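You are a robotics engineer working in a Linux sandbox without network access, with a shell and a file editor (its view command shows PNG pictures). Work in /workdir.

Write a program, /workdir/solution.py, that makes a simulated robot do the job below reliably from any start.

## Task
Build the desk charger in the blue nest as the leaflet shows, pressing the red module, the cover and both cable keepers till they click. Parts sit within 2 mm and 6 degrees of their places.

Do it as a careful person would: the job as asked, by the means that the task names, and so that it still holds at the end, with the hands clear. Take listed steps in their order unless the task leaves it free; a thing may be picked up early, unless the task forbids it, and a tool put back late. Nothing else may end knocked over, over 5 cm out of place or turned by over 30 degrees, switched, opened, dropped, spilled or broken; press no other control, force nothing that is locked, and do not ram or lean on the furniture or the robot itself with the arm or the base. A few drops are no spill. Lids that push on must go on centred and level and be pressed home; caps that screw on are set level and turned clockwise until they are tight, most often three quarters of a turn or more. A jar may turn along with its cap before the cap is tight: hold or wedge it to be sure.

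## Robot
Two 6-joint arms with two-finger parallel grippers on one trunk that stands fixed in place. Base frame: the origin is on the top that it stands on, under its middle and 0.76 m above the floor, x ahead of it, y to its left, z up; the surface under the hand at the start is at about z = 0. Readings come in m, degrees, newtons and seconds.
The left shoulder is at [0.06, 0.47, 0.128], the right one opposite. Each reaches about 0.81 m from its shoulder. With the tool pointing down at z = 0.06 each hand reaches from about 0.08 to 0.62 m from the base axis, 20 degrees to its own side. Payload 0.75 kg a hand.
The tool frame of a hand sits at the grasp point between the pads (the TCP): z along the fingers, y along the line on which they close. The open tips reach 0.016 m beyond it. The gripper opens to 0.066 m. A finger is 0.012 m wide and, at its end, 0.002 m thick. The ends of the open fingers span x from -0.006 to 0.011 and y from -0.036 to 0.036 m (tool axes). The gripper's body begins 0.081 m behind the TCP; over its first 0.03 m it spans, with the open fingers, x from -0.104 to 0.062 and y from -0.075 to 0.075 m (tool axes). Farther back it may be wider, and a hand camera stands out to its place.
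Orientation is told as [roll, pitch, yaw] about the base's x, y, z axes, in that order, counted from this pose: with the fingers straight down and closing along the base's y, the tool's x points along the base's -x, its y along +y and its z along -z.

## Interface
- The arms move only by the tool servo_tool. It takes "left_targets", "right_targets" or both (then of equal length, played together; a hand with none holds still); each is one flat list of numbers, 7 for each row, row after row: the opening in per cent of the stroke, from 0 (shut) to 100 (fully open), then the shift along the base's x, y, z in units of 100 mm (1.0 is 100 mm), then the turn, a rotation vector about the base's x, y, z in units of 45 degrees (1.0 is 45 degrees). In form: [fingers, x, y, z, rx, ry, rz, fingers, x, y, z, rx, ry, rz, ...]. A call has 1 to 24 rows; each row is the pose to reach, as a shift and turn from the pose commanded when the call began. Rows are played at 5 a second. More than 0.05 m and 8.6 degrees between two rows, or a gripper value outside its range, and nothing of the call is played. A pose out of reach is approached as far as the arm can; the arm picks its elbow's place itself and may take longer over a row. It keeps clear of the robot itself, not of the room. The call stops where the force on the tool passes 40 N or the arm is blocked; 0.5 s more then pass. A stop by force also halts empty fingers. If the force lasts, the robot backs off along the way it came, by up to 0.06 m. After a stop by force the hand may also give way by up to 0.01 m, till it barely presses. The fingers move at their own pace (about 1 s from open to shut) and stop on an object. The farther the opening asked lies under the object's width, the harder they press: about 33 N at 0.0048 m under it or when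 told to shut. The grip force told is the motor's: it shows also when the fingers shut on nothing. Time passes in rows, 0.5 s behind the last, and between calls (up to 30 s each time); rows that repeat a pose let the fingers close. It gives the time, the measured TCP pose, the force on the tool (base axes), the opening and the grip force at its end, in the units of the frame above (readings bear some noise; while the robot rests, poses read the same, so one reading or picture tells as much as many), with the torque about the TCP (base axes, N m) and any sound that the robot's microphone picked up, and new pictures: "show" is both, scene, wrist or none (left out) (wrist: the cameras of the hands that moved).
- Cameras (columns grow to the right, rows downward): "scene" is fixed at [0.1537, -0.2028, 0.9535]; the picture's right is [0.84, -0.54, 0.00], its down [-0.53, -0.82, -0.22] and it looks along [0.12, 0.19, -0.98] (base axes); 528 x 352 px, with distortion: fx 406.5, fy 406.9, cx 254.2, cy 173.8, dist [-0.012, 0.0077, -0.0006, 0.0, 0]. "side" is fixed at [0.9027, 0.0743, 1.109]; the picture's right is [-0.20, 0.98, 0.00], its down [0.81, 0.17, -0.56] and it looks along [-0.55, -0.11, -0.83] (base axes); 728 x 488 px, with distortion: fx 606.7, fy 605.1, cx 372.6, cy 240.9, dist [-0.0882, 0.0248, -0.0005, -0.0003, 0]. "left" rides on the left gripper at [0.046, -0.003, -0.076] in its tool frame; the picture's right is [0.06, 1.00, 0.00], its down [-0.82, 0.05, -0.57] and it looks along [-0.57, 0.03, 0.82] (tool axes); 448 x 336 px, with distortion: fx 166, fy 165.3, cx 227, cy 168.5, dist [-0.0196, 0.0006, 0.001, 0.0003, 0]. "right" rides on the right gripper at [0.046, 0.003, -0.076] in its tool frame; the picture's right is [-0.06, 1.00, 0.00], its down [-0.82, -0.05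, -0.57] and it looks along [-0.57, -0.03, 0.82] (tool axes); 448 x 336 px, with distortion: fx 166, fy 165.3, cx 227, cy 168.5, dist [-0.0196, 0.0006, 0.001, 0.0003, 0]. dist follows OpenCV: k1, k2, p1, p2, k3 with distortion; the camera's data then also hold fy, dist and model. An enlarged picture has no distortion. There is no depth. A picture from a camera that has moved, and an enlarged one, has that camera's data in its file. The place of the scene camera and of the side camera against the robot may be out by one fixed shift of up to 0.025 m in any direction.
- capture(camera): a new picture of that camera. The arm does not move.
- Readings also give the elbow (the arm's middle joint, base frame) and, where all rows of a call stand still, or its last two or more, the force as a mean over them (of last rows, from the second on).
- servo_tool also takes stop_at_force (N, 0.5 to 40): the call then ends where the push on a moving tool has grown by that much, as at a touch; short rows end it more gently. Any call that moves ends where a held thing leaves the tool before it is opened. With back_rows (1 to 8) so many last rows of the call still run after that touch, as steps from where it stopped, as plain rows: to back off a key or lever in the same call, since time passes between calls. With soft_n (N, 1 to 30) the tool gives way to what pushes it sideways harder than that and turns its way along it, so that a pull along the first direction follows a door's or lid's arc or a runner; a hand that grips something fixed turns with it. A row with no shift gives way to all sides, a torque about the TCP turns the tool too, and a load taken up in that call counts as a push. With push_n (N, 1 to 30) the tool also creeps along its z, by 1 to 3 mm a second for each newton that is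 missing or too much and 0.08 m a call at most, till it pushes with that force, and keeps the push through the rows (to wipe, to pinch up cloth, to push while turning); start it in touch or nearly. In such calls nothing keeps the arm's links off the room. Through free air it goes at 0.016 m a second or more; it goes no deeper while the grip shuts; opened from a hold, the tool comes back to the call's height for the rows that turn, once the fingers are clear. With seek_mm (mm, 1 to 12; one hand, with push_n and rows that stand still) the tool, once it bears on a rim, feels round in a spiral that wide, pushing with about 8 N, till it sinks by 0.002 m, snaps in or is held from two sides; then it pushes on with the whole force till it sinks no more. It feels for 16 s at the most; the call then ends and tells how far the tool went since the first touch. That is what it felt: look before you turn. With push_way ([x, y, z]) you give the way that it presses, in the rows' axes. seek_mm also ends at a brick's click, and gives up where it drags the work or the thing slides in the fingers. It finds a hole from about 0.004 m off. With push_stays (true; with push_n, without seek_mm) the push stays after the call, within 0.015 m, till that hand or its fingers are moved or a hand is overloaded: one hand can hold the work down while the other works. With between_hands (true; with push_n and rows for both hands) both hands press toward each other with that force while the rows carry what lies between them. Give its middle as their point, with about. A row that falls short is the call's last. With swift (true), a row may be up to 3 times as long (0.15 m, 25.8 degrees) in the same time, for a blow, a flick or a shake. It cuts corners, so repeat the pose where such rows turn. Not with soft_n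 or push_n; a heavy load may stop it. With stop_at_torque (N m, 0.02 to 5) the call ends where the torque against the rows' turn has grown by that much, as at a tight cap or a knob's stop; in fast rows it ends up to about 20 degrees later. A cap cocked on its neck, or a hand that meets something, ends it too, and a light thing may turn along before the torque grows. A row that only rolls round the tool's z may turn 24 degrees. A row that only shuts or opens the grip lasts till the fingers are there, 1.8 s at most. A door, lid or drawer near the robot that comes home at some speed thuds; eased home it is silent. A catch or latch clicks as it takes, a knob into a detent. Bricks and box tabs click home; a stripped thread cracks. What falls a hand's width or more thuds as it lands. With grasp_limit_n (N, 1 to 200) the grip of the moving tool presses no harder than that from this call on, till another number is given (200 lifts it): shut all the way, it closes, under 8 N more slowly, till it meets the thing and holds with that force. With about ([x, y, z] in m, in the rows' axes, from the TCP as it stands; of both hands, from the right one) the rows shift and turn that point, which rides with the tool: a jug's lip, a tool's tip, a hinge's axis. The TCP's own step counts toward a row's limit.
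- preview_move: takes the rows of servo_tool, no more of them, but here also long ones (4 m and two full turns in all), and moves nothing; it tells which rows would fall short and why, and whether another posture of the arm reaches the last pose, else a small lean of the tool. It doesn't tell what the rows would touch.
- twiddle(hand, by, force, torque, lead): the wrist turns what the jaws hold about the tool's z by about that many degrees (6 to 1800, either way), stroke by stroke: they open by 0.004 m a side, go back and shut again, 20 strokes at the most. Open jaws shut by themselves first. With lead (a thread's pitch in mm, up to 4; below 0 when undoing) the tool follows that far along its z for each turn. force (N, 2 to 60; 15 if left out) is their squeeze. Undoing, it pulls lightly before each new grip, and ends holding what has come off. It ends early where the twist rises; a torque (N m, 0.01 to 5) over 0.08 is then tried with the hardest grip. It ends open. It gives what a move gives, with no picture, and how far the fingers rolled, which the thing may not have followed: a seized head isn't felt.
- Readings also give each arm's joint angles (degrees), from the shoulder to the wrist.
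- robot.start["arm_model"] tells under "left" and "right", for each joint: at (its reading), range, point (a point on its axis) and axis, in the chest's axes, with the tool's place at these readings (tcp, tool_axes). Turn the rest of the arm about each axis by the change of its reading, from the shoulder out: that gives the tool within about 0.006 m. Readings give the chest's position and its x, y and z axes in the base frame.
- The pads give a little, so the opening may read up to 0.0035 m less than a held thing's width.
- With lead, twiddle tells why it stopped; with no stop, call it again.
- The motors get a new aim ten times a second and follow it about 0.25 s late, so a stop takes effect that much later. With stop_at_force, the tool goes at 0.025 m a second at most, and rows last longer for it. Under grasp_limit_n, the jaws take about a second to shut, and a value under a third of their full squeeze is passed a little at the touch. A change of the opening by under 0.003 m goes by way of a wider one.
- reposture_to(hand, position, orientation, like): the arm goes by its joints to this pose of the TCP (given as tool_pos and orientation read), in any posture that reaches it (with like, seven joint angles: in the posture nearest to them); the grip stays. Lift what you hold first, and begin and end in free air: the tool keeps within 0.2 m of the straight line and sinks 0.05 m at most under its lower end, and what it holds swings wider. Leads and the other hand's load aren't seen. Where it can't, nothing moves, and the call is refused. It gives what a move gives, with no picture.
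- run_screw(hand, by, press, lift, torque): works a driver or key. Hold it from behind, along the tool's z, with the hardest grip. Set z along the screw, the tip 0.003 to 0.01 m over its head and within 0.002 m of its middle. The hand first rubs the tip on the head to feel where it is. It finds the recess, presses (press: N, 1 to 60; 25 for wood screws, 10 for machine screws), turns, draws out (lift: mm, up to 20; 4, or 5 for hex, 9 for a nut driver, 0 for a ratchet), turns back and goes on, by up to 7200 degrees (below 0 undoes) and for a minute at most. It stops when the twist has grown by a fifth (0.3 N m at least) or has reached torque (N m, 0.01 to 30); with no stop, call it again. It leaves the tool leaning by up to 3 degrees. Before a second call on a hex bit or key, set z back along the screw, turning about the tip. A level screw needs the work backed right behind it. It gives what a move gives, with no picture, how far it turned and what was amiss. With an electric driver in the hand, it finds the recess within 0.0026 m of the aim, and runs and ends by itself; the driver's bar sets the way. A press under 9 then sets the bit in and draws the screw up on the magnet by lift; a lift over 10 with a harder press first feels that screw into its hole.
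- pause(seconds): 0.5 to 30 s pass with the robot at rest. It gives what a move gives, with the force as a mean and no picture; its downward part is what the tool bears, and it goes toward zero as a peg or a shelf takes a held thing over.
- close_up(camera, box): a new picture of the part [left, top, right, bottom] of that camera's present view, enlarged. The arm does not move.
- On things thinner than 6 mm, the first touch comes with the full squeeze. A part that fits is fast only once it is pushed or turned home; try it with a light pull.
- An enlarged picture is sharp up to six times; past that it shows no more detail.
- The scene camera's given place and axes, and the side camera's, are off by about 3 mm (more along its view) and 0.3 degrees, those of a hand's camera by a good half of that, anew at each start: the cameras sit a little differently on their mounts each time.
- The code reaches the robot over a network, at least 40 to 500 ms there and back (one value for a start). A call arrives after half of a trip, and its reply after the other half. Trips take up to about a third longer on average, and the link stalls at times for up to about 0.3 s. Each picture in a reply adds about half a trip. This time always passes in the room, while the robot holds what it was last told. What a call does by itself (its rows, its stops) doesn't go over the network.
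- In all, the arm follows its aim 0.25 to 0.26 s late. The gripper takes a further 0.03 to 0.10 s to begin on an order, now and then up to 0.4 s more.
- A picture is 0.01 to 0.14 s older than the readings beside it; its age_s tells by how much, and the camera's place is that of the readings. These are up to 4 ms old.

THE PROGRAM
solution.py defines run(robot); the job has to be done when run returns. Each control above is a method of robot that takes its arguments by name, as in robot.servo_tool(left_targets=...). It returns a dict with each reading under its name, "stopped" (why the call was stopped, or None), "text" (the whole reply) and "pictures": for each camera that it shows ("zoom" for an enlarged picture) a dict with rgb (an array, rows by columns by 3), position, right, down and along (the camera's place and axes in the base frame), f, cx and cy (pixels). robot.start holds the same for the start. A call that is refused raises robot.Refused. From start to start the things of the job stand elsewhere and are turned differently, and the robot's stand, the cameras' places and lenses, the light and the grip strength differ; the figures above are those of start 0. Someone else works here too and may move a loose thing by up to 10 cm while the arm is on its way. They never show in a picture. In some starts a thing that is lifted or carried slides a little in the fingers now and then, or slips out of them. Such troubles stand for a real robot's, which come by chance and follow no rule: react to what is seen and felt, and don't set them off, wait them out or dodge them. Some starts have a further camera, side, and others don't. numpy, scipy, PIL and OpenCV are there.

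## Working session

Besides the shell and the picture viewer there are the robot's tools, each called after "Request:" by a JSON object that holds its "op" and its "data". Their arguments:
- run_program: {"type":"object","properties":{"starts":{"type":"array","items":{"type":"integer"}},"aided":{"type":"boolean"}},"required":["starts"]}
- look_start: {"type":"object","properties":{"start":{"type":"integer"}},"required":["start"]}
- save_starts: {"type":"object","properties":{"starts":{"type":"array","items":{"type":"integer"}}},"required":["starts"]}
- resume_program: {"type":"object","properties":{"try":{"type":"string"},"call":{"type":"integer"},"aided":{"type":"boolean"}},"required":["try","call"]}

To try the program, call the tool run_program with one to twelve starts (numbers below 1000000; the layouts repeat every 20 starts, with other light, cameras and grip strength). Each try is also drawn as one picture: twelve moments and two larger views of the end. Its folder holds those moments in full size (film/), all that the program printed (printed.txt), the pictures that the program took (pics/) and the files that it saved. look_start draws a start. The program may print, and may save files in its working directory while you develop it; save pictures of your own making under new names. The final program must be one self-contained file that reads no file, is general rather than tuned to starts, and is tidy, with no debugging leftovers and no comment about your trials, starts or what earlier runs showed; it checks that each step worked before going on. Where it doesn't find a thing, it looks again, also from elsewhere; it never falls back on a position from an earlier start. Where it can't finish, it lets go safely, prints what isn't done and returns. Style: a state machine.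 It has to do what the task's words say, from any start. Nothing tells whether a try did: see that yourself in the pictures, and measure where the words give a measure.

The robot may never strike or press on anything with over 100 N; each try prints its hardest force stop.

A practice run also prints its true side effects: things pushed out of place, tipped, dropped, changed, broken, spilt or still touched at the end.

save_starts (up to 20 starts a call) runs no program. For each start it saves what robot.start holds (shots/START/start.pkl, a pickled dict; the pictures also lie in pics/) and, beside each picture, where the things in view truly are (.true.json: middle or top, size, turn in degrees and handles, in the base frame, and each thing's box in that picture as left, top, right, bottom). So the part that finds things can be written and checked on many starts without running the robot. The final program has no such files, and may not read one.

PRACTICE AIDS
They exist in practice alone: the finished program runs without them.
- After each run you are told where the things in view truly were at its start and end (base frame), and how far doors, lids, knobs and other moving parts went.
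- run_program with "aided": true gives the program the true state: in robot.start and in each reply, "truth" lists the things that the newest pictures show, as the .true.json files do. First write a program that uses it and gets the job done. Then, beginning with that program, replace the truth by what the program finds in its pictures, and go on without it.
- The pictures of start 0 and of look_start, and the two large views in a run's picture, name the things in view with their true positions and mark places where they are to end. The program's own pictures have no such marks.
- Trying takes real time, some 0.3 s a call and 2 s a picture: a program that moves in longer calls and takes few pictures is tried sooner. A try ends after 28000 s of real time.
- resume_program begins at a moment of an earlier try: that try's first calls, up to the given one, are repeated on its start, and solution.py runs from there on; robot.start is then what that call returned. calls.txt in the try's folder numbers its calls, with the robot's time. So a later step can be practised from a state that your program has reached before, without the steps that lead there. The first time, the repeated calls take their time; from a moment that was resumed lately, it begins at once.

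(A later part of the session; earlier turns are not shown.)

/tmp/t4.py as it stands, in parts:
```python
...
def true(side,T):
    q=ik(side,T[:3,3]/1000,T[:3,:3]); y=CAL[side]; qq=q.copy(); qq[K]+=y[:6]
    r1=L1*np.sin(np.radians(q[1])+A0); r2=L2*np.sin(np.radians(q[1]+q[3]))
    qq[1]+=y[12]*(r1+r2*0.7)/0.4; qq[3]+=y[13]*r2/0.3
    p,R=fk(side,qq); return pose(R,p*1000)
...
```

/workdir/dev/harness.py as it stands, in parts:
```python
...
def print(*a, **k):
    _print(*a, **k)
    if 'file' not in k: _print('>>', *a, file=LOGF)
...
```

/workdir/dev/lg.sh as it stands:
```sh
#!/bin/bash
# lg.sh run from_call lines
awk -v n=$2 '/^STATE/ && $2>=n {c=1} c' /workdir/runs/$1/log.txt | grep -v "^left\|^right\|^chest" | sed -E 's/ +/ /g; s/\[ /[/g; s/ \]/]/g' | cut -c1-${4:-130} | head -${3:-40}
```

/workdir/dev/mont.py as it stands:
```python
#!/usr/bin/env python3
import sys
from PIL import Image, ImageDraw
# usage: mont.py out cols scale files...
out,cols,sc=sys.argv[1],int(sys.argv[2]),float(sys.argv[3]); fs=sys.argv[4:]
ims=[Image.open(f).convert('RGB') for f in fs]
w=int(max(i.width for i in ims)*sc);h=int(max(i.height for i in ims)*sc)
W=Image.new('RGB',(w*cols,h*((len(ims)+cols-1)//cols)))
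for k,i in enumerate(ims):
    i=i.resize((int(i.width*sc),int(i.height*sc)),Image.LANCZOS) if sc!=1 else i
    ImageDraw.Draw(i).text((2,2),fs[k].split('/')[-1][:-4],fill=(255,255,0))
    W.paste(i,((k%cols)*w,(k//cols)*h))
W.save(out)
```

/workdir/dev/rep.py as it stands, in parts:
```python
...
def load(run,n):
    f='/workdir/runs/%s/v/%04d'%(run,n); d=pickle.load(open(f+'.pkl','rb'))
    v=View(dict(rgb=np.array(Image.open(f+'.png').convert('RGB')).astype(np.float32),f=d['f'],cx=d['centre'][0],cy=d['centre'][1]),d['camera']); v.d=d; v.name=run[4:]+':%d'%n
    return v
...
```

```bash
cd /workdir; cat /tmp/mv.py; cp /tmp/mv.py dev/mv.py; grep -c " mv " runs/026_start153/log.txt; grep " mv " runs/026_start153/log.txt | grep -n "mv 521 " | cut -c1-30
```

```text
import json,sys,numpy as np
np.set_printoptions(precision=2,suppress=True,linewidth=200,sign=' ')
run=sys.argv[1]; a,b=int(sys.argv[2]),int(sys.argv[3])
L=[l for l in open('/workdir/runs/%s/log.txt'%run) if l.startswith('     mv') or 'STOPPED' in l]
M=[json.loads(l) for l in open('/workdir/runs/%s/moves.txt'%run)]
k=0;stop=False
for l in L:
    if 'STOPPED' in l: stop=True; continue
    n=int(l.split()[1])
    if stop: stop=False; continue
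    m=M[k];k+=1
    if a<=n<=b:
        q0,t,q,c,f=map(np.array,m[1:6]); print(n,'F' if m[7] else 'c','d',(t-q0)[[0,1,2,4]],'miss',(q-t)[[0,1,2,3,4,5]],'cmd-q',(c-q)[[1,2,4]],'f',f[[1,2,4]])
455
305:     mv 521 l free to [315
```

```bash
cd /workdir; python dev/mv.py 026_start153 470 560 | cut -c1-170
```

```text
471 F d [ -1.72  12.31 -21.4   26.88] miss [-0.07 -0.1   0.19  0.1  -0.26 -0.01] cmd-q [-1.   -0.78  0.28] f [ 0.74  0.47  0.16]
474 F d [ 11.27  -5.86  11.21 -12.49] miss [-0.22 -0.08 -0.24  0.02  0.22 -0.04] cmd-q [-0.91 -0.38 -0.14] f [ 0.74  0.47  0.16]
476 F d [-7.12 -0.86  0.27  0.89] miss [ 0.2   0.08 -0.03 -0.07  0.05 -0.19] cmd-q [-1.03 -0.53 -0.02] f [ 0.74  0.47  0.16]
479 F d [ -1.57 -10.08  23.52 -38.75] miss [ 0.08  0.1  -0.15 -0.24  0.28  0.16] cmd-q [-0.88 -0.33 -0.27] f [ 0.73  0.47  0.16]
481 c d [-0.   -3.22 -2.33  5.48] miss [ 0.01 -0.03  0.07 -0.32 -0.17  0.3 ] cmd-q [-0.77 -0.55  0.11] f [ 0.73  0.47  0.16]
482 F d [ 87.41 -38.32  10.67  54.  ] miss [-0.38 -0.38 -0.11  0.1  -0.11 -0.29] cmd-q [ 0.06 -0.46  0.06] f [ 0.73  0.47  0.16]
492 F d [ 86.88  53.27 -51.99  12.26] miss [-1.37 -1.95  2.65  2.42 -3.58 -1.7 ] cmd-q [ 1.77 -4.39  4.65] f [ 0.59  0.57  0.19]
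494 F d [  1.08 -13.23  34.69 -42.53] miss [ 0.09 -1.03  2.13 -0.37 -4.03 -0.69] cmd-q [ 1.24 -3.94  5.22] f [ 0.55  0.53  0.15]
496 F d [-83.71 -35.12  11.74  40.03] miss [-2.81 -1.33  0.01  2.87 -1.42 -3.45] cmd-q [ 2.13 -2.    2.74] f [ 0.55  0.53  0.15]
498 F d [-88.03  46.34 -21.6  -36.23] miss [ 0.18  0.28 -0.09  0.14  0.29 -0.14] cmd-q [-1.1  -0.38 -0.32] f [ 0.71  0.46  0.18]
500 F d [ -2.22  11.9  -19.4   25.05] miss [ 0.08 -0.15  0.23 -0.09 -0.1   0.2 ] cmd-q [-0.92 -0.71 -0.  ] f [ 0.72  0.46  0.18]
503 F d [ 12.68 -17.24  31.53 -38.97] miss [-0.14  0.09 -0.18  0.03  0.16  0.05] cmd-q [-0.84 -0.29 -0.23] f [ 0.71  0.46  0.18]
506 F d [ 77.7  -41.05  10.02  49.68] miss [-0.55 -0.3  -0.11  0.21 -0.19 -0.46] cmd-q [ 0.02 -0.42  0.08] f [ 0.71  0.46  0.18]
516 F d [101.13  40.34 -13.6  -37.7 ] miss [-2.02  0.56 -0.31  6.21 -0.04 -6.96] cmd-q [-0.12 -1.61  1.48] f [ 0.51  0.51  0.15]
518 F d [ -2.95  14.   -22.39  30.02] miss [-0.14  3.93 -5.61  0.37  6.74 -0.8 ] cmd-q [-3.84  3.74 -5.29] f [ 0.47  0.47  0.11]
521 F d [  4.03  -9.14  15.34 -21.17] miss [-0.72 -0.99  2.3   2.03 -3.29 -2.21] cmd-q [ 1.04 -4.03  4.62] f [ 0.43  0.43  0.07]
523 F d [ 0.76  2.3  -0.96  0.6 ] miss [-0.53 -1.38  1.75  1.84 -3.67 -2.02] cmd-q [ 1.55 -3.59  5.13] f [ 0.43  0.43  0.07]
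524 F d [ 0.53  1.38 -1.75  3.67] miss [-0.53 -1.22  1.7   1.85 -3.59 -1.92] cmd-q [ 1.39 -3.54  5.04] f [ 0.43  0.43  0.07]
525 F d [ 0.53  1.22 -1.7   3.59] miss [-0.52 -1.21  1.73  1.85 -3.63 -1.91] cmd-q [ 1.38 -3.58  5.08] f [ 0.47  0.47  0.11]
526 F d [ 0.53  2.67 -0.58  1.01] miss [-0.62 -0.98  1.45  1.95 -3.57 -2.61] cmd-q [ 1.27 -3.41  5.15] f [ 0.47  0.47  0.11]
527 F d [ 0.62  0.98 -1.45  3.57] miss [-0.57 -0.92  1.56  1.96 -3.44 -2.46] cmd-q [ 1.21 -3.52  5.02] f [ 0.51  0.51  0.15]
528 F d [ 0.57  0.92 -1.56  3.44] miss [-0.25 -0.85  1.66  2.07 -3.42 -2.2 ] cmd-q [ 1.26 -3.74  5.13] f [ 0.51  0.51  0.15]
529 F d [ 0.25  0.85 -1.66  3.42] miss [-0.25 -0.68  1.6   1.82 -3.42 -1.96] cmd-q [ 1.09 -3.68  5.13] f [ 0.51  0.51  0.15]
530 c d [-0.   -2.71 -2.25  4.96] miss [-0.32 -0.35  1.73  2.21 -3.43 -2.39] cmd-q [ 0.79 -3.83  5.13] f [ 0.51  0.51  0.15]
532 F d [-96.79 -47.26  22.59  31.1 ] miss [-1.92 -1.03 -0.19  1.8  -1.11 -2.36] cmd-q [ 2.08 -1.97  2.82] f [ 0.51  0.51  0.15]
542 F d [ 85.8   52.62 -51.57  11.63] miss [-0.23 -1.74  2.88  1.51 -3.08 -0.75] cmd-q [ 2.18 -5.    4.91] f [ 0.55  0.55  0.19]
544 F d [ -0.07 -13.46  34.55 -43.19] miss [ 0.57 -0.11  1.62 -1.59 -3.38  1.36] cmd-q [ 0.95 -3.81  5.34] f [ 0.54  0.51  0.15]
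546 F d [13.03  3.22 -2.25  0.93] miss [ 0.87 -0.43  2.08 -1.31 -3.55  0.72] cmd-q [ 1.26 -4.38  5.63] f [ 0.57  0.51  0.15]
548 F d [  4.33  12.67 -21.48  29.89] miss [ 2.27  2.16 -1.94 -4.21  2.81  2.46] cmd-q [-1.41 -0.52 -0.61] f [ 0.53  0.47  0.11]
551 F d [ -7.33  -6.11  10.25 -14.52] miss [-1.56  2.33 -3.15  3.84  4.72 -3.67] cmd-q [-1.63  0.84 -2.64] f [ 0.57  0.51  0.15]
553 F d [ 1.53 -1.01  4.49 -7.4 ] miss [-1.29  2.29 -3.8   3.69  4.92 -3.78] cmd-q [-1.73  1.63 -2.97] f [ 0.61  0.55  0.19]
554 F d [ 1.29 -2.29  3.8  -4.92] miss [-1.03  2.42 -3.36  3.27  4.42 -3.26] cmd-q [-1.98  1.31 -2.58] f [ 0.65  0.59  0.23]
555 F d [ 1.03 -2.42  3.36 -4.42] miss [-0.88  2.45 -3.42  3.27  4.55 -3.3 ] cmd-q [-2.13  1.5  -2.85] f [ 0.69  0.63  0.27]
556 F d [ 0.88 -0.98  4.59 -7.19] miss [-0.72  1.95 -3.33  3.22  4.47 -3.5 ] cmd-q [-1.77  1.55 -2.88] f [ 0.69  0.63  0.27]
557 F d [ 0.72 -1.95  3.33 -4.47] miss [-0.72  1.98 -3.29  3.46  4.3  -3.41] cmd-q [-1.8   1.51 -2.71] f [ 0.69  0.63  0.27]
558 F d [ 0.72 -1.98  3.29 -4.3 ] miss [-0.74  1.95 -3.24  3.45  4.47 -3.43] cmd-q [-1.77  1.45 -2.89] f [ 0.69  0.63  0.27]
559 F d [ 0.74 -1.95  3.24 -4.47] miss [-0.72  1.98 -3.08  3.57  4.29 -3.48] cmd-q [-1.8   1.3  -2.71] f [ 0.69  0.63  0.27]
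560 c d [ 0.   -2.57 -2.31  4.87] miss [-0.6   2.75 -3.57  2.69  4.65 -2.34] cmd-q [-2.58  1.76 -3.07] f [ 0.69  0.63  0.27]
```

```bash
cd /workdir; grep -n "TRIAL 12" runs/026_start153/log.txt | cut -c1-20; n=$(grep -n "TRIAL seek" runs/026_start153/log.txt | cut -d: -f1); sed -n "$((n-2)),$((n+22))p" runs/026_start153/log.txt | sed -E 's/ +/ /g; s/\[ /[/g' | cut -c1-130 | grep -v track; python dev/mv.py 026_start153 365 440 | cut -c1-150 | awk 'NR%2==0'
```

```text
519:TRIAL 12 mode 2 
 mv 362 l free to [223.83 90.75 60.46] miss [0.16 0.13 -0.75] F [1.7 -2. -0.2] w 57.1
 mv 363 l cont to [223.96 89.21 59.21] miss [0.31 -1.42 4. ] F [-1.8 1.7 2.4] w 57.1
TRIAL seek text ['clock: 688.8', "left joints allow a turn about the tool's z of: [100.0, -240.0]", 'the left tool went since the 
TRIAL 12 mode 2 d [-0.63 0.37 0.11] (-2.1 -0.0 7.1 | -0.4 0.6 0.0 F2) (-2.9 0.2 6.0 | -1.0 2.3 0.3 F7) seen (-2.3 0.8 6.0 | -0.6 0
 mv 366 l cont to [226.02 93.18 63.72] miss [1.99 1.75 0.61] F [-1.5 -4.6 1.8] w 56.6
 mv 367 l cont to [226.99 95.86 72.66] miss [0.98 2.68 -1.06] F [0. -2.2 -0.2] w 56.6
 mv 369 l cont to [227.3 94.07 86.02] miss [0.31 -1.61 0.97] F [-0.3 -1.4 -1.7] w 56.6
STATE 369 top cover align t=695 real=1284
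 mv 371 l free to [175.41 92.99 83.77] miss [0.9 0.14 -0.48] F [2. 1.5 -2.1] w 56.6
 mv 373 l free to [274.7 89.84 83.49] miss [0.16 -0.28 -0.43] F [-0.3 -0.4 -2.3] w 56.6
 mv 375 l free to [225.95 92.37 77.78] miss [1.3 0.87 -0.29] F [-0.8 2.3 -1.9] w 56.6
 mv 376 l free to [224.11 92.22 60.49] miss [-0.55 0.71 -1.58] F [-0.5 1.7 -2.7] w 56.6
STATE 377 top cover insert t=705 real=1303
 mv 378 l cont to [225.44 90.25 60.33] miss [0.76 -1.24 -0.24] F [1. -3.1 -1.1] w 56.6
 mv 379 l free to [224.24 90.56 61.13] miss [-0.44 -0.93 0.56] F [0. -0.1 0.5] w 56.6
 mv 380 l cont to [224.92 90.77 54.84] miss [0.25 -0.73 0.27] F [-1.1 -0.6 -1.7] w 56.6
 misfit [-0.74 -0.26 3.37 0.09 0.09 0.05]
367 c d [ 0.   -1.29 -0.72  1.5 ] miss [ 0.63  0.04  0.13 -0.58  0.72  1.57] cmd-q [-0.66 -0.85 -0.71] f [ 0.69  0.57  0.16]
371 F d [-9.58 -3.93  5.03 -6.36] miss [ 0.23  0.16 -0.15 -0.16  0.29  0.22] cmd-q [-0.71 -0.57 -0.28] f [ 0.7   0.58  0.19]
375 F d [-7.29 -4.29  6.85 -6.13] miss [ 0.31  0.06 -0.05 -0.12  0.25  0.51] cmd-q [-0.77 -0.61 -0.38] f [ 0.69  0.58  0.18]
378 c d [ 0.07  0.17 -0.21 -0.03] miss [ 0.02  0.23 -0.2  -0.28 -0.09  0.27] cmd-q [-0.99 -0.46 -0.05] f [ 0.68  0.56  0.17]
380 c d [ 0.09  0.82  0.41 -0.77] miss [ 0.02  0.08 -0.15 -0.15  0.07  0.04] cmd-q [-0.84 -0.51 -0.19] f [ 0.68  0.57  0.17]
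387 c d [ 0.   -1.61 -0.79  1.74] miss [ -0.37  -0.89   2.79 -10.96  -5.06   9.62] cmd-q [ 0.14 -3.45  4.94] f [ 0.68  0.57  0.17]
389 F d [  0.16   8.1  -31.29  50.35] miss [ 2.05  0.65 -0.47 -4.46  1.15  2.52] cmd-q [-1.44 -0.44 -1.14] f [ 0.6   0.57  0.17]
393 F d [ 10.19  28.59 -37.92  43.15] miss [ 1.62 -0.21  0.46 -4.39 -0.41  2.56] cmd-q [-0.64 -1.35  0.42] f [ 0.58  0.53  0.13]
395 F d [-1.72 -0.04  0.03  0.31] miss [ 1.71  0.03 -0.03 -4.33 -0.3   2.98] cmd-q [-0.84 -0.96  0.49] f [ 0.58  0.53  0.13]
397 c d [-1.25  0.47  0.42 -0.76] miss [ 1.23 -0.23  0.2  -3.8   0.01  2.53] cmd-q [-0.57 -1.19  0.27] f [ 0.57  0.53  0.14]
400 F d [-1.25 -1.51 -2.31  4.06] miss [ 1.21 -0.15  0.04 -3.84 -0.15  2.12] cmd-q [-0.64 -1.04  0.43] f [ 0.56  0.53  0.15]
403 F d [-12.49 -14.92  20.28 -21.57] miss [-1.69 -1.97  2.88  2.92 -4.83 -3.73] cmd-q [ 1.48 -4.02  5.28] f [ 0.55  0.53  0.15]
407 F d [-94.51  44.2  -18.45 -38.31] miss [ 0.18  0.33  0.41 -0.2  -0.18  0.41] cmd-q [-1.11 -0.72  0.08] f [ 0.71  0.39  0.13]
411 F d [ -4.85 -16.36  30.55 -43.13] miss [ 0.04  0.2  -0.26 -0.26 -0.02  0.52] cmd-q [-0.96 -0.19 -0.05] f [ 0.73  0.44  0.13]
414 F d [-0.01  2.57 -0.37 -2.75] miss [-0.03  0.23 -0.11  0.34  0.31 -0.19] cmd-q [-1.12 -0.22 -0.5 ] f [ 0.7   0.42  0.19]
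417 c d [ 0.   -1.46 -0.7   2.15] miss [-0.03 -0.09  0.24  0.12 -0.06 -0.31] cmd-q [-0.85 -0.57 -0.12] f [ 0.7   0.42  0.17]
421 F d [ 15.62  26.5  -52.66  31.82] miss [ 0.08  0.05 -0.27 -0.08  0.12  0.05] cmd-q [-1.35 -0.27 -0.29] f [ 0.69  0.43  0.16]
425 c d [ 0.04  0.27  0.02 -0.15] miss [-0.06 -0.06  0.19  0.04  0.1  -0.22] cmd-q [-1.17 -0.75 -0.23] f [ 0.71  0.4   0.14]
427 c d [ 0.07  0.27  0.55 -0.94] miss [-0.03 -0.24  0.13 -0.21  0.16  0.09] cmd-q [-1.   -0.71 -0.29] f [ 0.71  0.41  0.14]
430 c d [ 0.   -0.57 -1.33  1.89] miss [-0.04  0.29  0.03 -0.17 -0.27  0.21] cmd-q [-1.53 -0.62  0.14] f [ 0.71  0.41  0.14]
432 F d [ 1.96  0.96 -6.14  8.37] miss [ 0.12 -0.28  0.22 -0.02 -0.06  0.02] cmd-q [-1.   -0.83 -0.05] f [ 0.74  0.43  0.15]
436 F d [ -7.61 -25.04  52.76 -29.8 ] miss [ 0.19 -0.   -0.25 -0.12 -0.    0.38] cmd-q [-0.91 -0.35 -0.08] f [ 0.74  0.43  0.16]
```

```bash
cd /workdir; dev/lg.sh 026_start153 377 22 130; sed -n '381,389p' runs/026_start153/calls.txt | cut -c1-330; tail -3 runs/026_start153/printed.txt
```

```text
STATE 377 top cover insert t=705 real=1303
 mv 378 l cont to [225.44 90.25 60.33] miss [0.76 -1.24 -0.24] F [1. -3.1 -1.1] w 56.6
 mv 379 l free to [224.24 90.56 61.13] miss [-0.44 -0.93 0.56] F [0. -0.1 0.5] w 56.6
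 mv 380 l cont to [224.92 90.77 54.84] miss [0.25 -0.73 0.27] F [-1.1 -0.6 -1.7] w 56.6
 misfit [-0.74 -0.26 3.37 0.09 0.09 0.05]
 mv 381 l cont to [225.32 89.48 54.59] miss [0.66 -2.03 4.12] F [-1.5 1.8 3.5] w 56.6
 bear 4 [225.23 89.6 54.18] F [1.2 -0.9 7.7]
 bear 9 [224.9 89.66 54.12] F [0.6 -0.8 13.7]
 bear 15 [224.75 90.65 53.77] F [2.1 0.7 15.]
 track 0385 COVER OK sup [0.76 0.76] inn [0.03 0.05 0.09 0.62 -0.04 0.04] z 0.7
 misfit [-0.61 0.22 1.87 0.11 -0.23 0.35]
 mv 387 l cont to [226.99 87.59 68.98] miss [0.6 -3.32 2.5] F [0.4 0.3 -0.8] w 63.0
 mv 388 l free to [228.61 82.8 90.95] miss [1.63 -4.79 5.97] F [1.3 -3.6 -0.1] w 63.0
STATE 388 top cover check t=724 real=1335
 mv 389 l free to [240.56 102.03 136.42] miss [0.62 -0.84 1.09] F [-2.5 3.3 -2.7] w 66.1
 track 0390 NEST OK sup [0.78 0.77] inn [-0.23 -0.01 0.23 -0.03 -0.06 0.02] z 0.7
 track 0390 HOUSING OK sup [0.91] inn [0.62 -1.48 -0.07 -0.13 0.2 -0.09] z 2.8
 track 0390 COVER OK sup [0.79 0.79] inn [1.56 -0.63 0.65 -0.2 -1.14 -0.51] z 2.0
 mv 391 l free to [189.64 132.27 119.57] miss [-0.84 -0.74 0.42] F [0.8 -0.7 -1.7] w 66.1
 track 0392 NEST OK sup [0.67 0.66] inn [0.5 0.34 -0.61 0.07 0.18 0.17] z 1.9
 track 0392 HOUSING NO sup [0.79] inn [-0.76 0.22 1.73 -0.27 -1.36 -0.02] z 5.2
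 track 0392 COVER OK sup [0.84 0.84] inn [-1.48 0.3 -1.21 -0.33 0.64 0.27] z 1.2
381 712.2 s servo_tool
382 713.9 s servo_tool
383 715.5 s servo_tool
384 717.1 s servo_tool
385 717.3 s close_up
386 719.8 s servo_tool
387 722.0 s servo_tool
388 723.7 s servo_tool
389 727.6 s servo_tool
second cable keeper: the fingers did not close on it as planned
Not fitted: second cable keeper
END done 6 calls 815 t=1466 real=2196 cpu=185
```

```bash
cd /workdir; for r in 141 143 144 145 147 149; do echo == $r; grep -E "SOUND|^>>|TRIAL.*SNAP|STATE.*cover (press|accept|check)" runs/026_start$r/log.txt | sed -E 's/ +/ /g; s/\[ /[/g' | cut -c1-90 | uniq -c | tr '\n' ';' | cut -c1-1300; echo; done; n=$(grep -n "SNAP" runs/026_start144/log.txt | cut -d: -f1);  sed -n "$((n-4)),$((n+22))p" runs/026_start144/log.txt | sed -E 's/ +/ /g; s/\[ /[/g' | cut -c1-130
```

```text
== 141
      1  SOUND 244 {'heard': 'snap'};      1 TRIAL 2 mode 0 d [-0.24 -0.17 0.08] (0.9 0.3 5.9 | 0.0 -0.3 0.1 F5) (1.3 -0.5 5.8 | 0.0 -0;      1 STATE 248 top cover check t=488 real=807;      1 STATE 252 top cover accept t=496 real=816;      1  SOUND 273 {'heard': 'snap'};      1 >> second cable keeper: the fingers did not close on it as planned;      1  SOUND 377 {'heard': 'snap'};      1 >> The charger is built.;      1 >> END done 7 calls 390 t=756 real=1172 cpu=111;

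== 143
      1  SOUND 402 {'heard': 'snap'};      1 STATE 405 top cover check t=900 real=1460;      1 >> top cover: it does not sit in its place;      2 >> top cover: its place is not where it was;      1 STATE 544 top cover press t=1144 real=1763;      1 >> top cover: its place is not where it was;      1 STATE 614 top cover press t=1274 real=1923;      1 STATE 661 top cover check t=1366 real=2054;      1 STATE 665 top cover press t=1373 real=2062;      1 STATE 680 top cover accept t=1406 real=2105;      1  SOUND 703 {'heard': 'snap'};      1  SOUND 776 {'heard': 'snap'};      1 >> The charger is built.;      1 >> END done 7 calls 787 t=1639 real=2362 cpu=151;

== 144
      1 >> top cover: the right hand met something on its way;      4 >> top cover: something is in the way of the fingers;      1  SOUND 501 {'heard': 'snap'};      1 TRIAL 4 mode 0 d [0.25 0.32 -0.15] (0.5 0.2 5.8 | -0.1 -0.1 -0.2 F-2) (1.2 0.5 4.5 | 0.1 -;      1 STATE 506 top cover check t=927 real=1440;      1 >> top cover: it does not sit in its place;      1 STATE 538 top cover accept t=974 real=1497;      1  SOUND 560 {'heard': 'snap'};      9 >> second cable keeper: something is in the way of the fingers;      1  SOUND 941 {'heard': 'snap'};      1 >> The charger is built.;      1 >> END done 7 calls 955 t=1642 real=2267 cpu=212;

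== 145
      1  SOUND 454 {'heard': 'snap'};      1 STATE 457 top cover check t=826 real=1542;      1 >> top cover: it does not sit in its place;      1 STATE 488 top cover accept t=868 real=1597;      1  SOUND 508 {'heard': 'snap'};      1  SOUND 541 {'heard': 'snap'};      1 >> The charger is built.;      1 >> END done 7 calls 553 t=988 real=1732 cpu=109;

== 147
      1  SOUND 291 {'heard': 'snap'};      1 TRIAL 9 mode 1 d [-0.03 0.39 -0.38] (0.6 -0.6 2.3 | -0.0 -0.1 -0.1 F-3) (-0.2 -0.3 0.6 | -;      1 STATE 295 top cover check t=554 real=1016;      1 STATE 299 top cover accept t=558 real=1024;      1  SOUND 333 {'heard': 'snap'};      1  SOUND 381 {'heard': 'snap'};      1 >> The charger is built.;      1 >> END done 7 calls 393 t=729 real=1259 cpu=98;

== 149
      1 STATE 435 top cover check t=866 real=1480;      1 STATE 439 top cover press t=873 real=1490;      1  SOUND 539 {'heard': 'snap'};      1 STATE 542 top cover check t=1049 real=1756;      1 STATE 546 top cover accept t=1055 real=1763;      1  SOUND 568 {'heard': 'snap'};      1  SOUND 599 {'heard': 'snap'};      1 >> The charger is built.;      1 >> END done 7 calls 611 t=1187 real=1904 cpu=109;

 mv 500 l cont to [182.96 -35.5 59.5 ] miss [0.25 0. 2.74] F [-0.5 11.4 -1.8] w 57.4
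 SOUND 501 {'heard': 'snap'}
 mv 501 l cont to [183.58 -35. 58.19] miss [0.87 0.5 1.43] F [-1.3 13.8 -1.6] w 57.4
 mv 502 l cont to [181.55 -35.09 57.17] miss [-1.16 0.41 0.72] F [-0.1 -7. -1.4] w 57.4
TRIAL 4 mode 0 d [0.25 0.32 -0.15] (0.5 0.2 5.8 | -0.1 -0.1 -0.2 F-2) (1.2 0.5 4.5 | 0.1 -0.0 -0.3 F-2) (-0.7 1.1 3.5 | 0.0 0.1 -0
 mv 504 l cont to [182.59 -35.92 69.91] miss [0.44 -1.1 0.22] F [0.9 -6.2 -1.4] w 62.5
 mv 505 l free to [182.96 -36.03 88.17] miss [0.37 -0.12 2.27] F [0.8 -10.7 0.4] w 62.5
STATE 506 top cover check t=927 real=1440
 mv 507 l free to [187.21 -11.8 138.72] miss [1.14 0.7 1.4 ] F [1.2 -5.2 0.3] w 65.7
 track 0508 NEST OK sup [0.69 0.69] inn [0.89 -0.61 -0.66 -1.36 0.19 -0.1 ] z 3.7
 track 0508 HOUSING NO sup [0.72] inn [0.47 -0.02 -0.88 -1.73 -0.65 -0.35] z 6.1
 track 0508 COVER OK sup [0.82 0.82] inn [1.11 0.61 -2.56 1.2 -0.25 0.25] z 3.4
 mv 509 l free to [164.49 -31.53 132.47] miss [0.64 0.54 -2.39] F [1.7 -15.4 1.9] w 65.7
 track 0510 NEST OK sup [0.76 0.76] inn [0.3 0.34 -0.62 0.23 0.44 -0.08] z 1.9
 track 0510 COVER OK sup [0.75 0.74] inn [-0.49 -1.88 -0.4 -1.85 0.96 -0.43] z 1.2
 misfit [0.35 1.29 1.67 1.09 -0.58 -0.12]
>> top cover: it does not sit in its place
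STATE 510 top cover recover t=935 real=1451
STATE 510 top cover review t=935 real=1451
 mv 512 l free to [-117.13 364.75 201.82] miss [2.95 0.85 -0.05] F [4.7 2.3 -5.5] w 65.7
 track top TRAY OK sup [0.67] inn [-0.32 0.09 1.68 0.27 0.17 0.07] z 1.9
 nest [187.47 -34.65 10.47] moved [0.09 -0.22 -0.1 -0. -0. -0.37]
 mv 526 l free to [183.78 -8.16 174.35] miss [-0.12 1.1 0.35] F [-1. 0.6 -1.1] w 65.7
 nest [187.55 -32.72 10.49] moved [0.09 1.93 0.02 -0.01 -0. 0.24]
STATE 527 top cover inspect t=951 real=1471
 mv 528 l free to [191.86 -22.03 97.35] miss [0.46 0.11 -0.09] F [2. -8.4 0.3] w 65.7
 track 0529 NEST OK sup [0.73 0.73] inn [0.15 -1.25 0.15 -0.34 0.48 -0.2 ] z 2.4
```

```bash
cd /workdir; ls runs/026_start140 runs/026_start140/film | head -40; python - <<'E'
import json,glob
for f in glob.glob('shots/0/pics/*scene*.true.json')+glob.glob('shots/0/*.true.json'):
    d=json.load(open(f)); d=d if isinstance(d,list) else d.get('things',d)
    for t in d: print(t['name'],t.get('centre'),t.get('size'),t.get('yaw'),t.get('tilt'))
    break
E
dev/lg.sh 026_start140 45 22 120
```

```text
runs/026_start140:
calls.txt
film
film.png
log.txt
moves.txt
pics
printed.txt
solution.py
v

runs/026_start140/film:
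00_0s.png
01_62s.png
02_92s.png
03_136s.png
04_197s.png
05_277s.png
06_345s.png
07_483s.png
08_664s.png
09_885s.png
10_983s.png
11_1110s.png
assembly nest [0.19, -0.075, 0.011] [0.16, 0.09, 0.021] -76.0 0
lower housing [0.46, 0.158, 0.021] [0.112, 0.058, 0.02] 179.0 23
main board [0.517, -0.119, 0.018] [0.072, 0.046, 0.022] -81.0 19
mains inlet [0.254, 0.15, 0.011] [0.018, 0.026, 0.021] 110.0 0
blue port block [0.517, -0.065, 0.009] [0.018, 0.021, 0.021] 6.0 90
orange port block [0.362, 0.066, 0.023] [0.018, 0.021, 0.021] 162.0 0
cooling block [0.379, -0.142, 0.021] [0.01, 0.03, 0.026] -90.0 0
light guide [0.277, 0.058, 0.016] [0.012, 0.012, 0.032] 4.0 2
control module [0.202, 0.063, 0.003] [0.006, 0.026, 0.022] -66.0 90
top cover [0.277, -0.224, 0.013] [0.112, 0.058, 0.018] 178.0 10
cable keeper [0.445, -0.027, 0.02] [0.014, 0.026, 0.016] -50.0 0
cable keeper [0.348, -0.014, 0.02] [0.014, 0.026, 0.016] 127.0 0
feeder side door [0.445, -0.459, 0.271] None None None
kit tray [0.395, -0.022, 0.006] [0.35, 0.2, 0.012] -90.0 0
closing jig [0.33, 0.22, 0.021] [0.09, 0.07, 0.042] -90.0 0
torn foam tray [0.446, -0.294, 0.01] [0.132, 0.135, 0.02] -105.0 0
STATE 45 lower housing choose t=92 real=163
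 plan 16.83 left w 58 final lean 23/0 tip [0. -0. 8.5] goal [191.27 -72.54 15.96]
STATE 45 lower housing pick t=92 real=163
 mv 46 l free to [461.08 178.32 65.54] miss [-1.21 -0.8 1.57] F [-8.7 3.9 0.2] w 66.1
 track 0047 HOUSING OK sup [0.72 0.72] inn [-0.09 -0.22 -0.03 0.05 0.35 -0.07] z 0.9
 mv 48 l free to [464.13 170.29 55.28] miss [1.7 -2.45 6.06] F [6.2 -2.9 5.1] w 65.6
 mv 49 l free to [462.53 171.22 54.89] miss [0.11 -1.53 5.67] F [-1.1 1.5 3.2] w 65.7
 mv 50 l free to [462.84 171.01 54.89] miss [0.41 -1.73 5.67] F [-5.6 0.7 2.3] w 65.8
 mv 51 l free to [454.08 147.75 48.95] miss [-8.3 -18.78 14.48] F [-3.5 -4.3 8.2] w 64.6
 mv 52 l free to [454.09 148.87 48.67] miss [-8.28 -17.67 14.2] F [-3.8 -3.9 9.5] w 64.7
 mv 53 l free to [454.38 150.47 48.57] miss [-7.99 -16.06 14.1] F [-8.2 0. 7.3] w 64.9
 mv 54 l free to [455.28 150.66 48.08] miss [-7.09 -15.88 13.6] F [-4.9 -2.8 9.2] w 65.0
>> lower housing: something is in the way of the fingers
STATE 54 lower housing recover t=109 real=188
 mv 55 l cont to [455.38 150.79 77.14] miss [0.1 0.13 -0.93] F [1.8 -0.6 -1.3] w 66.0
STATE 55 lower housing review t=112 real=191
 mv 57 l free to [-109.6 367.73 202.09] miss [-0.2 -0.1 3.18] F [-3.1 -3.2 3.3] w 66.0
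 track top TRAY OK sup [0.81] inn [-0.16 0.64 2.69 -0.18 -0.14 -0.19] z 1.6
 nest [191.29 -72.63 10.45] moved [-0.03 -0.03 0. 0. 0. -0.08]
 mv 67 r free to [196.59 -65.58 176.67] miss [-0.43 -0.39 0.27] F [-0.7 -1.2 -1.9] w 66.1
 nest [191.28 -72.64 10.46] moved [-0.01 -0.01 0.01 0. 0. 0.]
STATE 68 lower housing inspect t=126 real=212
```

```bash
cd /workdir; R=runs/026_start140; ls $R/v | head -40 | tr '\n' ' '; python dev/mont.py /tmp/m.png 3 1 $R/film/01_62s.png $R/film/02_92s.png $R/film/03_136s.png $R/v/0047.png $R/v/0045.png $R/v/0074.png; python -c "
from PIL import Image; print(Image.open('/tmp/m.png').size)"
```

```text
0015p.jpg 0017.pkl 0017.png 0018.pkl 0018.png 0018o.png 0020.pkl 0020.png 0020o.png 0022.pkl 0022.png 0022o.png 0025.pkl 0025.png 0025o.png 0027.pkl 0027.png 0027o.png 0032.pkl 0032.png 0033.pkl 0033.png 0033o.png 0035.pkl 0035.png 0035o.png 0037.pkl 0037.png 0037o.png 0039.pkl 0039.png 0039o.png 0041.pkl 0041.png 0041o.png 0043.pkl 0043.png 0045.pkl 0045.png 0045o.png (1920, 800)
```

View /tmp/m.png

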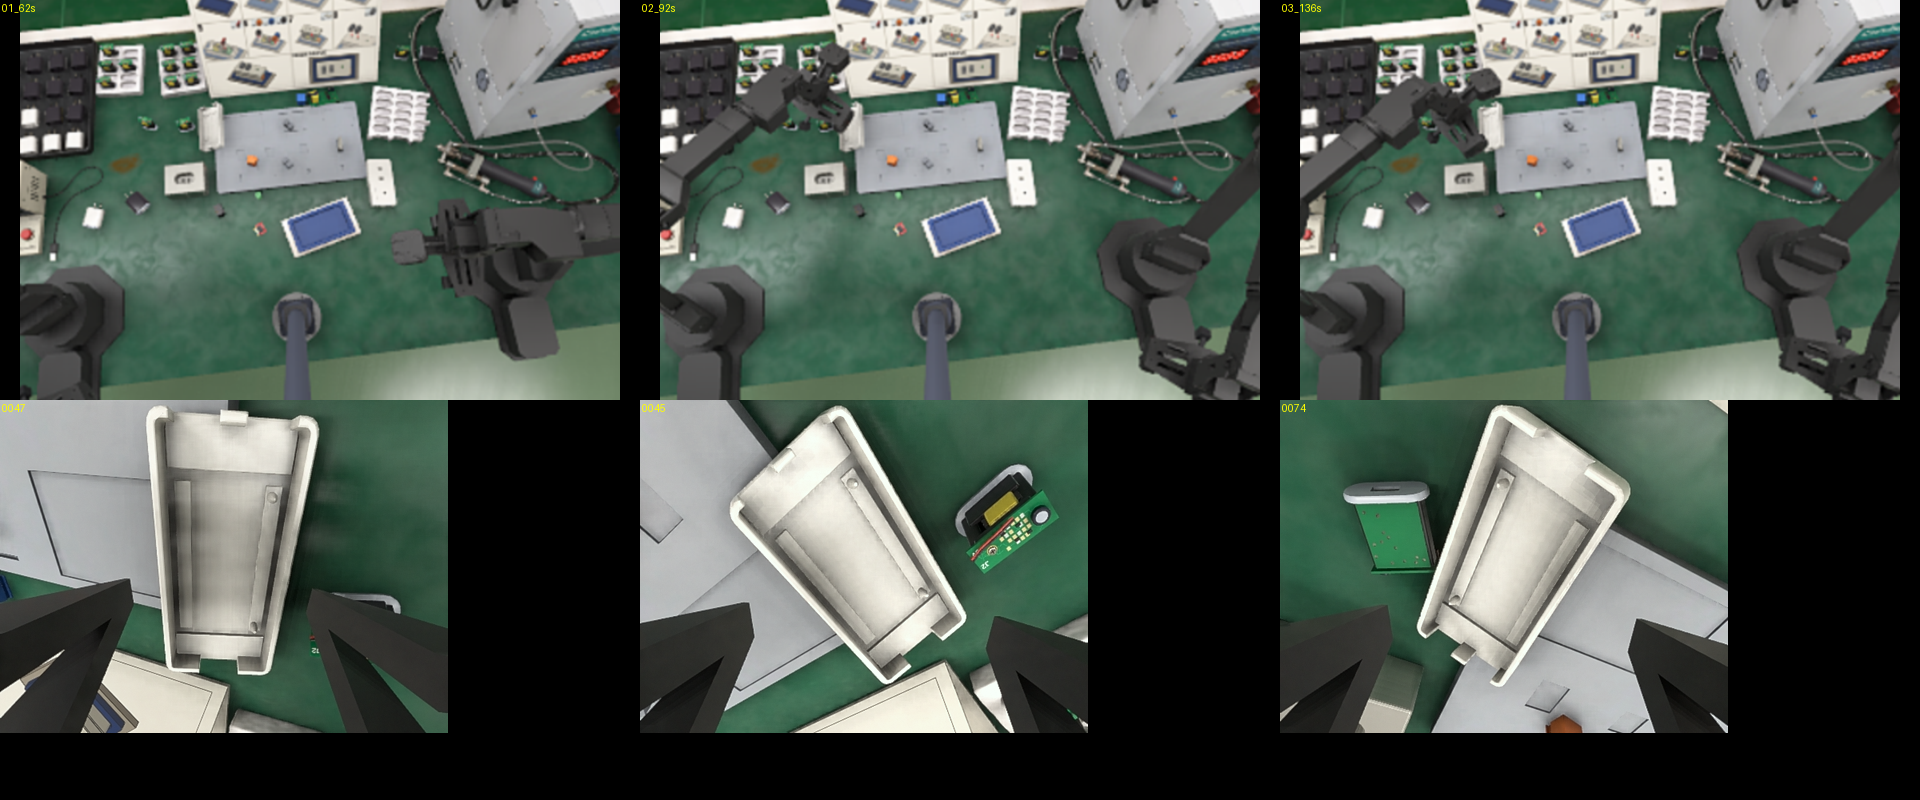

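```bash
cd /workdir; cp -r src bak/src_e; cat dev/t_plan2.py dev/t_lay.py dev/ed.py; cat src/g_belief.py
```

```text
exec(open('/workdir/dev/rep.py').read())
A=[Arm(FR,s) for s in ('left','right')]
def layout(n):
    out,cl=pickle.load(open('/workdir/dev/lay%d.pkl'%n,'rb')); th=[]
    for name,T,t in out:
        k=KINDS[name]; mid=apply(T,k.model.middle)
        if t['tilt']<3 and tilt_of(T)>3:
            if tilt_of(T)>135: T=T@k.flips[0]
            T=pose(aligning(T[:3,2],Z)@T[:3,:3]); T=shift(*(mid-apply(T,k.model.middle)))@T
        th.append(Thing(k,T))
    return th,cl.astype(np.float32)
def chain(th,cl,part,seats):
    out=[]; T=part.pose
    for _ in range(5):
        room=Room(th[0],[t for t in th[1:] if t is not part],cl)
        for low in range(4):
            p=plan_transfer(A,part.kind,T,seats,room,lambda a,t:0)
            if p: break
            room.lower(1.2)
        if p is None: out.append('NONE'); break
        out.append('%.1f%s%d/%d'%(p.cost,p.arm.side[0],180-tilt_of(T@p.grip),180-tilt_of(p.goal@p.grip))+('z%d'%apply(p.grip,TIP)[2] if part.kind is MODULE else '')); T=p.goal
        if p.final: break
    return '>'.join(out)
if __name__=='__main__':
  which=sys.argv[1].split(',')
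  for n in map(int,sys.argv[2:]):
    for twin in (0,1):
        th,cl=layout(n); base={'nest':th[1].pose@NEST.twins[twin]}; left=th[2:]; row=[]
        for st in STEPS:
            part=next(t for t in left if t.kind is st.kind); left.remove(part); seat=base[st.base]@st.seat
            if NM[id(st.kind)] in which or which==['all']: row.append(NM[id(st.kind)][:3]+' '+chain(th,cl,part,[seat]))
            part.local=base[st.name]=seat
        print(n,'nest %d,%d yaw %d'%(*th[1].middle[:2],yaw_of(base['nest'])),' | '.join(row),flush=True)
# caches scanned layouts (true place, scanned turn) for planner tests
exec(open('/workdir/dev/t_pano.py').read())
KN={id(v):k for k,v in list(globals().items()) if isinstance(v,Kind)}
for s in map(int,sys.argv[1:]):
    b,v,e=bench_for(s); b.find_fixtures(v); v=b.balance(v); b.scan(v)
    off=b.nest.middle-np.array(e['truth']['assembly nest'][0]['centre'])*1000; off[2]=0
    out=[]
    for p in [b.tray,b.nest]+b.parts:
        t=min(e['truth'].get(NM[p.kind],[dict(centre=(p.middle-off)/1000,tilt=0,yaw=0)]),key=lambda t:np.linalg.norm(np.array(t['centre'])*1000-p.middle+off))
        T=shift(*(np.array(t['centre'])*1000-p.middle))@p.pose
        low=apply(T,p.kind.model.hull)[:,2].min()
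        if low<0: T=shift(0,0,-low)@T
        out.append((KN[id(p.kind)],T,t))
    cl=np.roll(b.clutter,(-int(off[0]),-int(off[1])),(0,1))
    pickle.dump((out,cl.astype(np.uint8)),open('/workdir/dev/lay%d.pkl'%(s%20),'wb'))
    print(s%20,[(n,round(tilt_of(T)),t['tilt']) for n,T,t in out if 6<t['tilt']<84 or 96<t['tilt']<174 or abs(tilt_of(T)-t['tilt'])>10],len(out),flush=True)
def edit(p,*pairs):
    s=open(p).read()
    for a,b in pairs:
        assert s.count(a)==1,(p,a,s.count(a)); s=s.replace(a,b)
    open(p,'w').write(s)
def between(p,a,b,new):
    s=open(p).read(); i=s.index(a); j=s.index(b,i) if b else len(s); open(p,'w').write(s[:i]+new+s[j:])


# ---------------------------------------------------------------- what is believed about the room

class Thing:
    """A part, a fixture or a camera. Its local pose is in the base frame, or in its holder's tool frame."""

    def __init__(self, kind, local, holder=None):
        self.kind, self.local, self.holder, self.slot = kind, local, holder, None

    @property
    def pose(self):
        return self.holder.pose @ self.local if self.holder else self.local

    @property
    def middle(self):
        return apply(self.pose, self.kind.model.middle)

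    def correct(self, step):
        self.local = nudged(self.local, step)


class Camera(Thing):
    def __init__(self, name, picture, local, holder=None):
        super().__init__(None, local, holder)
        self.name, self.f, self.centre = name, picture['f'], np.array([picture['cx'], picture['cy']])
        self.shape, self.gain = np.array(picture['rgb'].shape[1::-1]), np.ones(3, np.float32)

    def close_up(self, robot, point, field):
        """An enlarged picture of a field that wide, in mm, round a point."""
        local = apply(inv(self.pose), point)
        size = self.shape * np.clip(field / local[2] * self.f / self.shape[1], 1 / 6, 1)
        corner = np.clip(local[:2] / local[2] * self.f + self.centre - size / 2, 0, self.shape - size)
        return self.enlarged(robot, corner, size)

    def enlarged(self, robot, corner, size):
        picture = robot('close_up', camera=self.name, box=np.r_[corner, corner + size].tolist())['pictures']['zoom']
        return dict(picture, rgb=picture['rgb'] * self.gain)

    def panorama(self, robot, area, resolution):
        """A view of a level area as if the camera looked straight down, joined from enlarged pictures."""
        local = apply(inv(self.pose), area)
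        pixels = (local[:, :2] / local[:, 2:] * self.f + self.centre).astype(np.float32)
        low, high = np.maximum(pixels.min(0), 0), np.minimum(pixels.max(0), self.shape)
        size = self.shape / (resolution * local[:, 2].mean() / self.f)
        counts = np.ceil((high - low - 6) / (size - 6)).astype(int)
        tiles = []
        for corner in itertools.product(*(np.linspace(a, b, n) for a, b, n in zip(low, high - size, counts))):
            frame = outline(*np.c_[corner, corner + size]).astype(np.float32)
            if cv2.intersectConvexConvex(frame, cv2.convexHull(pixels))[0] > 100:
                tiles.append(self.enlarged(robot, np.array(corner), size))
        return top_view(tiles, self, area, resolution)


def top_view(tiles, source, area, resolution):
    """Joins pictures from one camera; rows of the result run along y and columns along x."""
    def lens(picture):
        return np.array([[picture['f'], 0, picture['cx']], [0, picture['f'], picture['cy']], [0, 0, 1]])

    camera = pose(np.c_[Y, X, -Z], source.pose[:3, 3])
    cy, cx, _ = (camera[:3, 3] - area.min(0)) * resolution
    top = dict(f=camera[2, 3] * resolution, cx=cx, cy=cy)
    total = np.zeros((*(np.ptp(area[:, :2], axis=0) * resolution).astype(int), 4), np.float32)
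    for tile in tiles:
        fade = np.outer(*(np.minimum(np.arange(n), np.arange(n)[::-1]) for n in tile['rgb'].shape[:2])).astype(np.float32)
        warp = lens(top) @ (inv(camera) @ source.pose)[:3, :3] @ np.linalg.inv(lens(tile))
        total += cv2.warpPerspective(np.dstack([tile['rgb'] * fade[..., None], fade]), warp, total.shape[1::-1])
    return View(dict(top, rgb=total[..., :3] / (total[..., 3:] + 1e-6)), camera, source)


WORLD = Thing(None, np.eye(4))


class Belief:
    """A Kalman filter over the arms' errors and the poses of the cameras and things."""

    def __init__(self):
        self.members, self.P = [], np.zeros((0, 0))

    def admit(self, member, spread):
        """Takes in an arm or thing, or forgets what was known of it, with these standard deviations."""
        if member.slot is None:
            member.slot = slice(len(self.P), len(self.P) + len(spread))
            self.members.append(member)
            self.P = np.pad(self.P, (0, len(spread)))
        self.P[member.slot], self.P[:, member.slot] = 0, 0
        self.P[member.slot, member.slot] = np.diag(np.square(spread))

    def slope(self, thing, point):
        """How the thing's motion at a point, in the base's axes, depends on the state."""
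        J = np.zeros((6, len(self.P)))
        tool = thing.holder.pose if thing.holder else np.eye(4)
        if thing.slot:
            J[:, thing.slot] = lever(point - (tool @ thing.local)[:3, 3]) @ both(tool)
        if thing.holder:
            J[:, thing.holder.slot] = lever(point - tool[:3, 3]) @ thing.holder.slope()
        return J

    def doubt(self, thing, other, slack=(0,) * 6):
        """The covariance of the thing's pose against the other's, in the base's axes, if it may have moved by the slack."""
        point = thing.pose[:3, 3]
        H = self.slope(thing, point) - self.slope(other, point)
        axes = lever(point - thing.middle) @ both(thing.holder.pose if thing.holder else np.eye(4))
        return H @ self.P @ H.T + axes @ np.diag(np.square(slack)) @ axes.T

    def relate(self, thing, other, T, info):
        """Takes in that the thing has pose T if the other is where it is believed to be."""
        start = other.pose
        relative, moved = inv(start) @ T, np.zeros(len(self.P))
        for _ in range(3):
            now, frame = thing.pose, other.pose
            axes = both(start @ inv(frame))
            H = axes @ (self.slope(thing, now[:3, 3]) - self.slope(other, now[:3, 3]))
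            gain = self.P @ H.T @ np.linalg.solve(np.eye(6) + info @ H @ self.P @ H.T, info)
            step = gain @ (axes @ gap(frame @ relative, now) + H @ moved) - moved
            for member in self.members:
                member.correct(step[member.slot])
            moved += step
            if np.abs(step).max() < 0.3:
                break
        self.P -= gain @ H @ self.P
        self.P = (self.P + self.P.T) / 2

    def assume(self, thing, other, T, spread):
        """As relate, with a standard deviation for each of the other's axes."""
        axes = both(other.pose)
        self.relate(thing, other, T, axes @ np.diag(1 / np.square(spread)) @ axes.T)

    def loosen(self, things, spread):
        """Allows that the things have moved together by about that much."""
        G = np.zeros((len(self.P), 6))
        centre = apply(things[0].local, things[0].kind.model.middle)
        for thing in things:
            G[thing.slot] = lever(thing.local[:3, 3] - centre) * spread
        self.P += G @ G.T

    def age(self, arm):
        """Lets the part of the arm's error that changes with posture fade as the arm moves."""
        kept = np.exp(-np.linalg.norm(arm.joints - arm.noted) / 60)
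        rows = np.arange(len(self.P))[arm.slot][arm.PASSING]
        arm.error[arm.PASSING] *= kept
        self.P[rows] *= kept
        self.P[:, rows] *= kept
        self.P[rows, rows] += (1 - kept ** 2) * arm.SPREAD[arm.PASSING] ** 2
        arm.noted = arm.joints

    def hand(self, thing, holder):
        """Passes a thing to an arm, or with None to the room."""
        self.age(holder or thing.holder)
        T = thing.pose
        before = self.slope(thing, T[:3, 3])
        thing.holder, thing.local = holder, inv(holder.pose) @ T if holder else T
        after = self.slope(thing, T[:3, 3])
        own = after[:, thing.slot].copy()
        after[:, thing.slot] = 0
        A = np.eye(len(self.P))
        A[thing.slot] = np.linalg.solve(own, before - after)
        self.P = A @ self.P @ A.T

    def sight(self, view, camera, thing, slack=(0,) * 6):
        """Finds a thing in a view near where it is believed to be, or within the slack of that.

        Returns its pose, the share of its edges found and the information in them.
        """
        model, T = thing.kind.model, thing.pose
        scale = view.f / view.project(thing.middle)[1]
        doubt = self.doubt(thing, camera, slack) + np.diag([0.01, 0.01, 0.01, 0.02, 0.02, 0.02])
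        ray, centred = unit(thing.middle - view.camera[:3, 3]), lever(thing.middle - T[:3, 3])
        across = (np.eye(3) - np.outer(ray, ray)) @ centred[:3]
        blur = scale * np.sqrt(np.trace(across @ doubt @ across.T) / 2 + np.trace(doubt[3:, 3:]) * (0.004 * model.size) ** 2)
        prior, fine = (T, np.linalg.inv(6 * doubt)), (2.5, 1.6, 1.0)
        if blur > 0.2 * scale * model.size:
            T = Matcher(view, 110 / (scale * model.size)).best(model, T, 3 * blur)[1]
        widths = [w for w in (14, 9, 6, 4) if w < min(1.3 * blur, 0.04 * scale * model.size)] + list(fine)
        found = [fit(model, T, [view], widths, prior)]
        if blur > 2.5:
            found += [fit(model, anneal(model, prior[0], view, doubt, seed), [view], fine, prior) for seed in range(1 + 2 * (blur > 6))]
        return max(found, key=lambda result: result[1] - 0.004 * gap(result[0], prior[0]) @ (6 * prior[1]) @ gap(result[0], prior[0]))

    def surprise(self, thing, other, T, info, slack=(0,) * 6):
        """How far a measured pose is from the believed one, in standard deviations."""
        miss = gap(T, thing.pose)
        return float(np.sqrt(abs(miss @ np.linalg.solve(np.eye(6) + info @ self.doubt(thing, other, slack), info @ miss))))


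def tempered(info, model, T, eye):
    """The information of a fit, less what is lost because the model is not exact."""
    middle = apply(T, model.middle)
    ray = middle - eye
    floor = np.zeros((6, 6))
    floor[:3, :3] = (0.1 ** 2 + (0.0005 * np.linalg.norm(ray)) ** 2) * np.eye(3) + np.outer(ray, ray) * (0.25 / model.size) ** 2
    floor[3:, 3:] = (np.eye(3) - 0.7 * np.outer(unit(ray), unit(ray))) * (30 / model.size) ** 2
    floor = lever(T[:3, 3] - middle) @ floor @ lever(T[:3, 3] - middle).T
    return np.linalg.solve(np.eye(6) + info @ floor, info)
```

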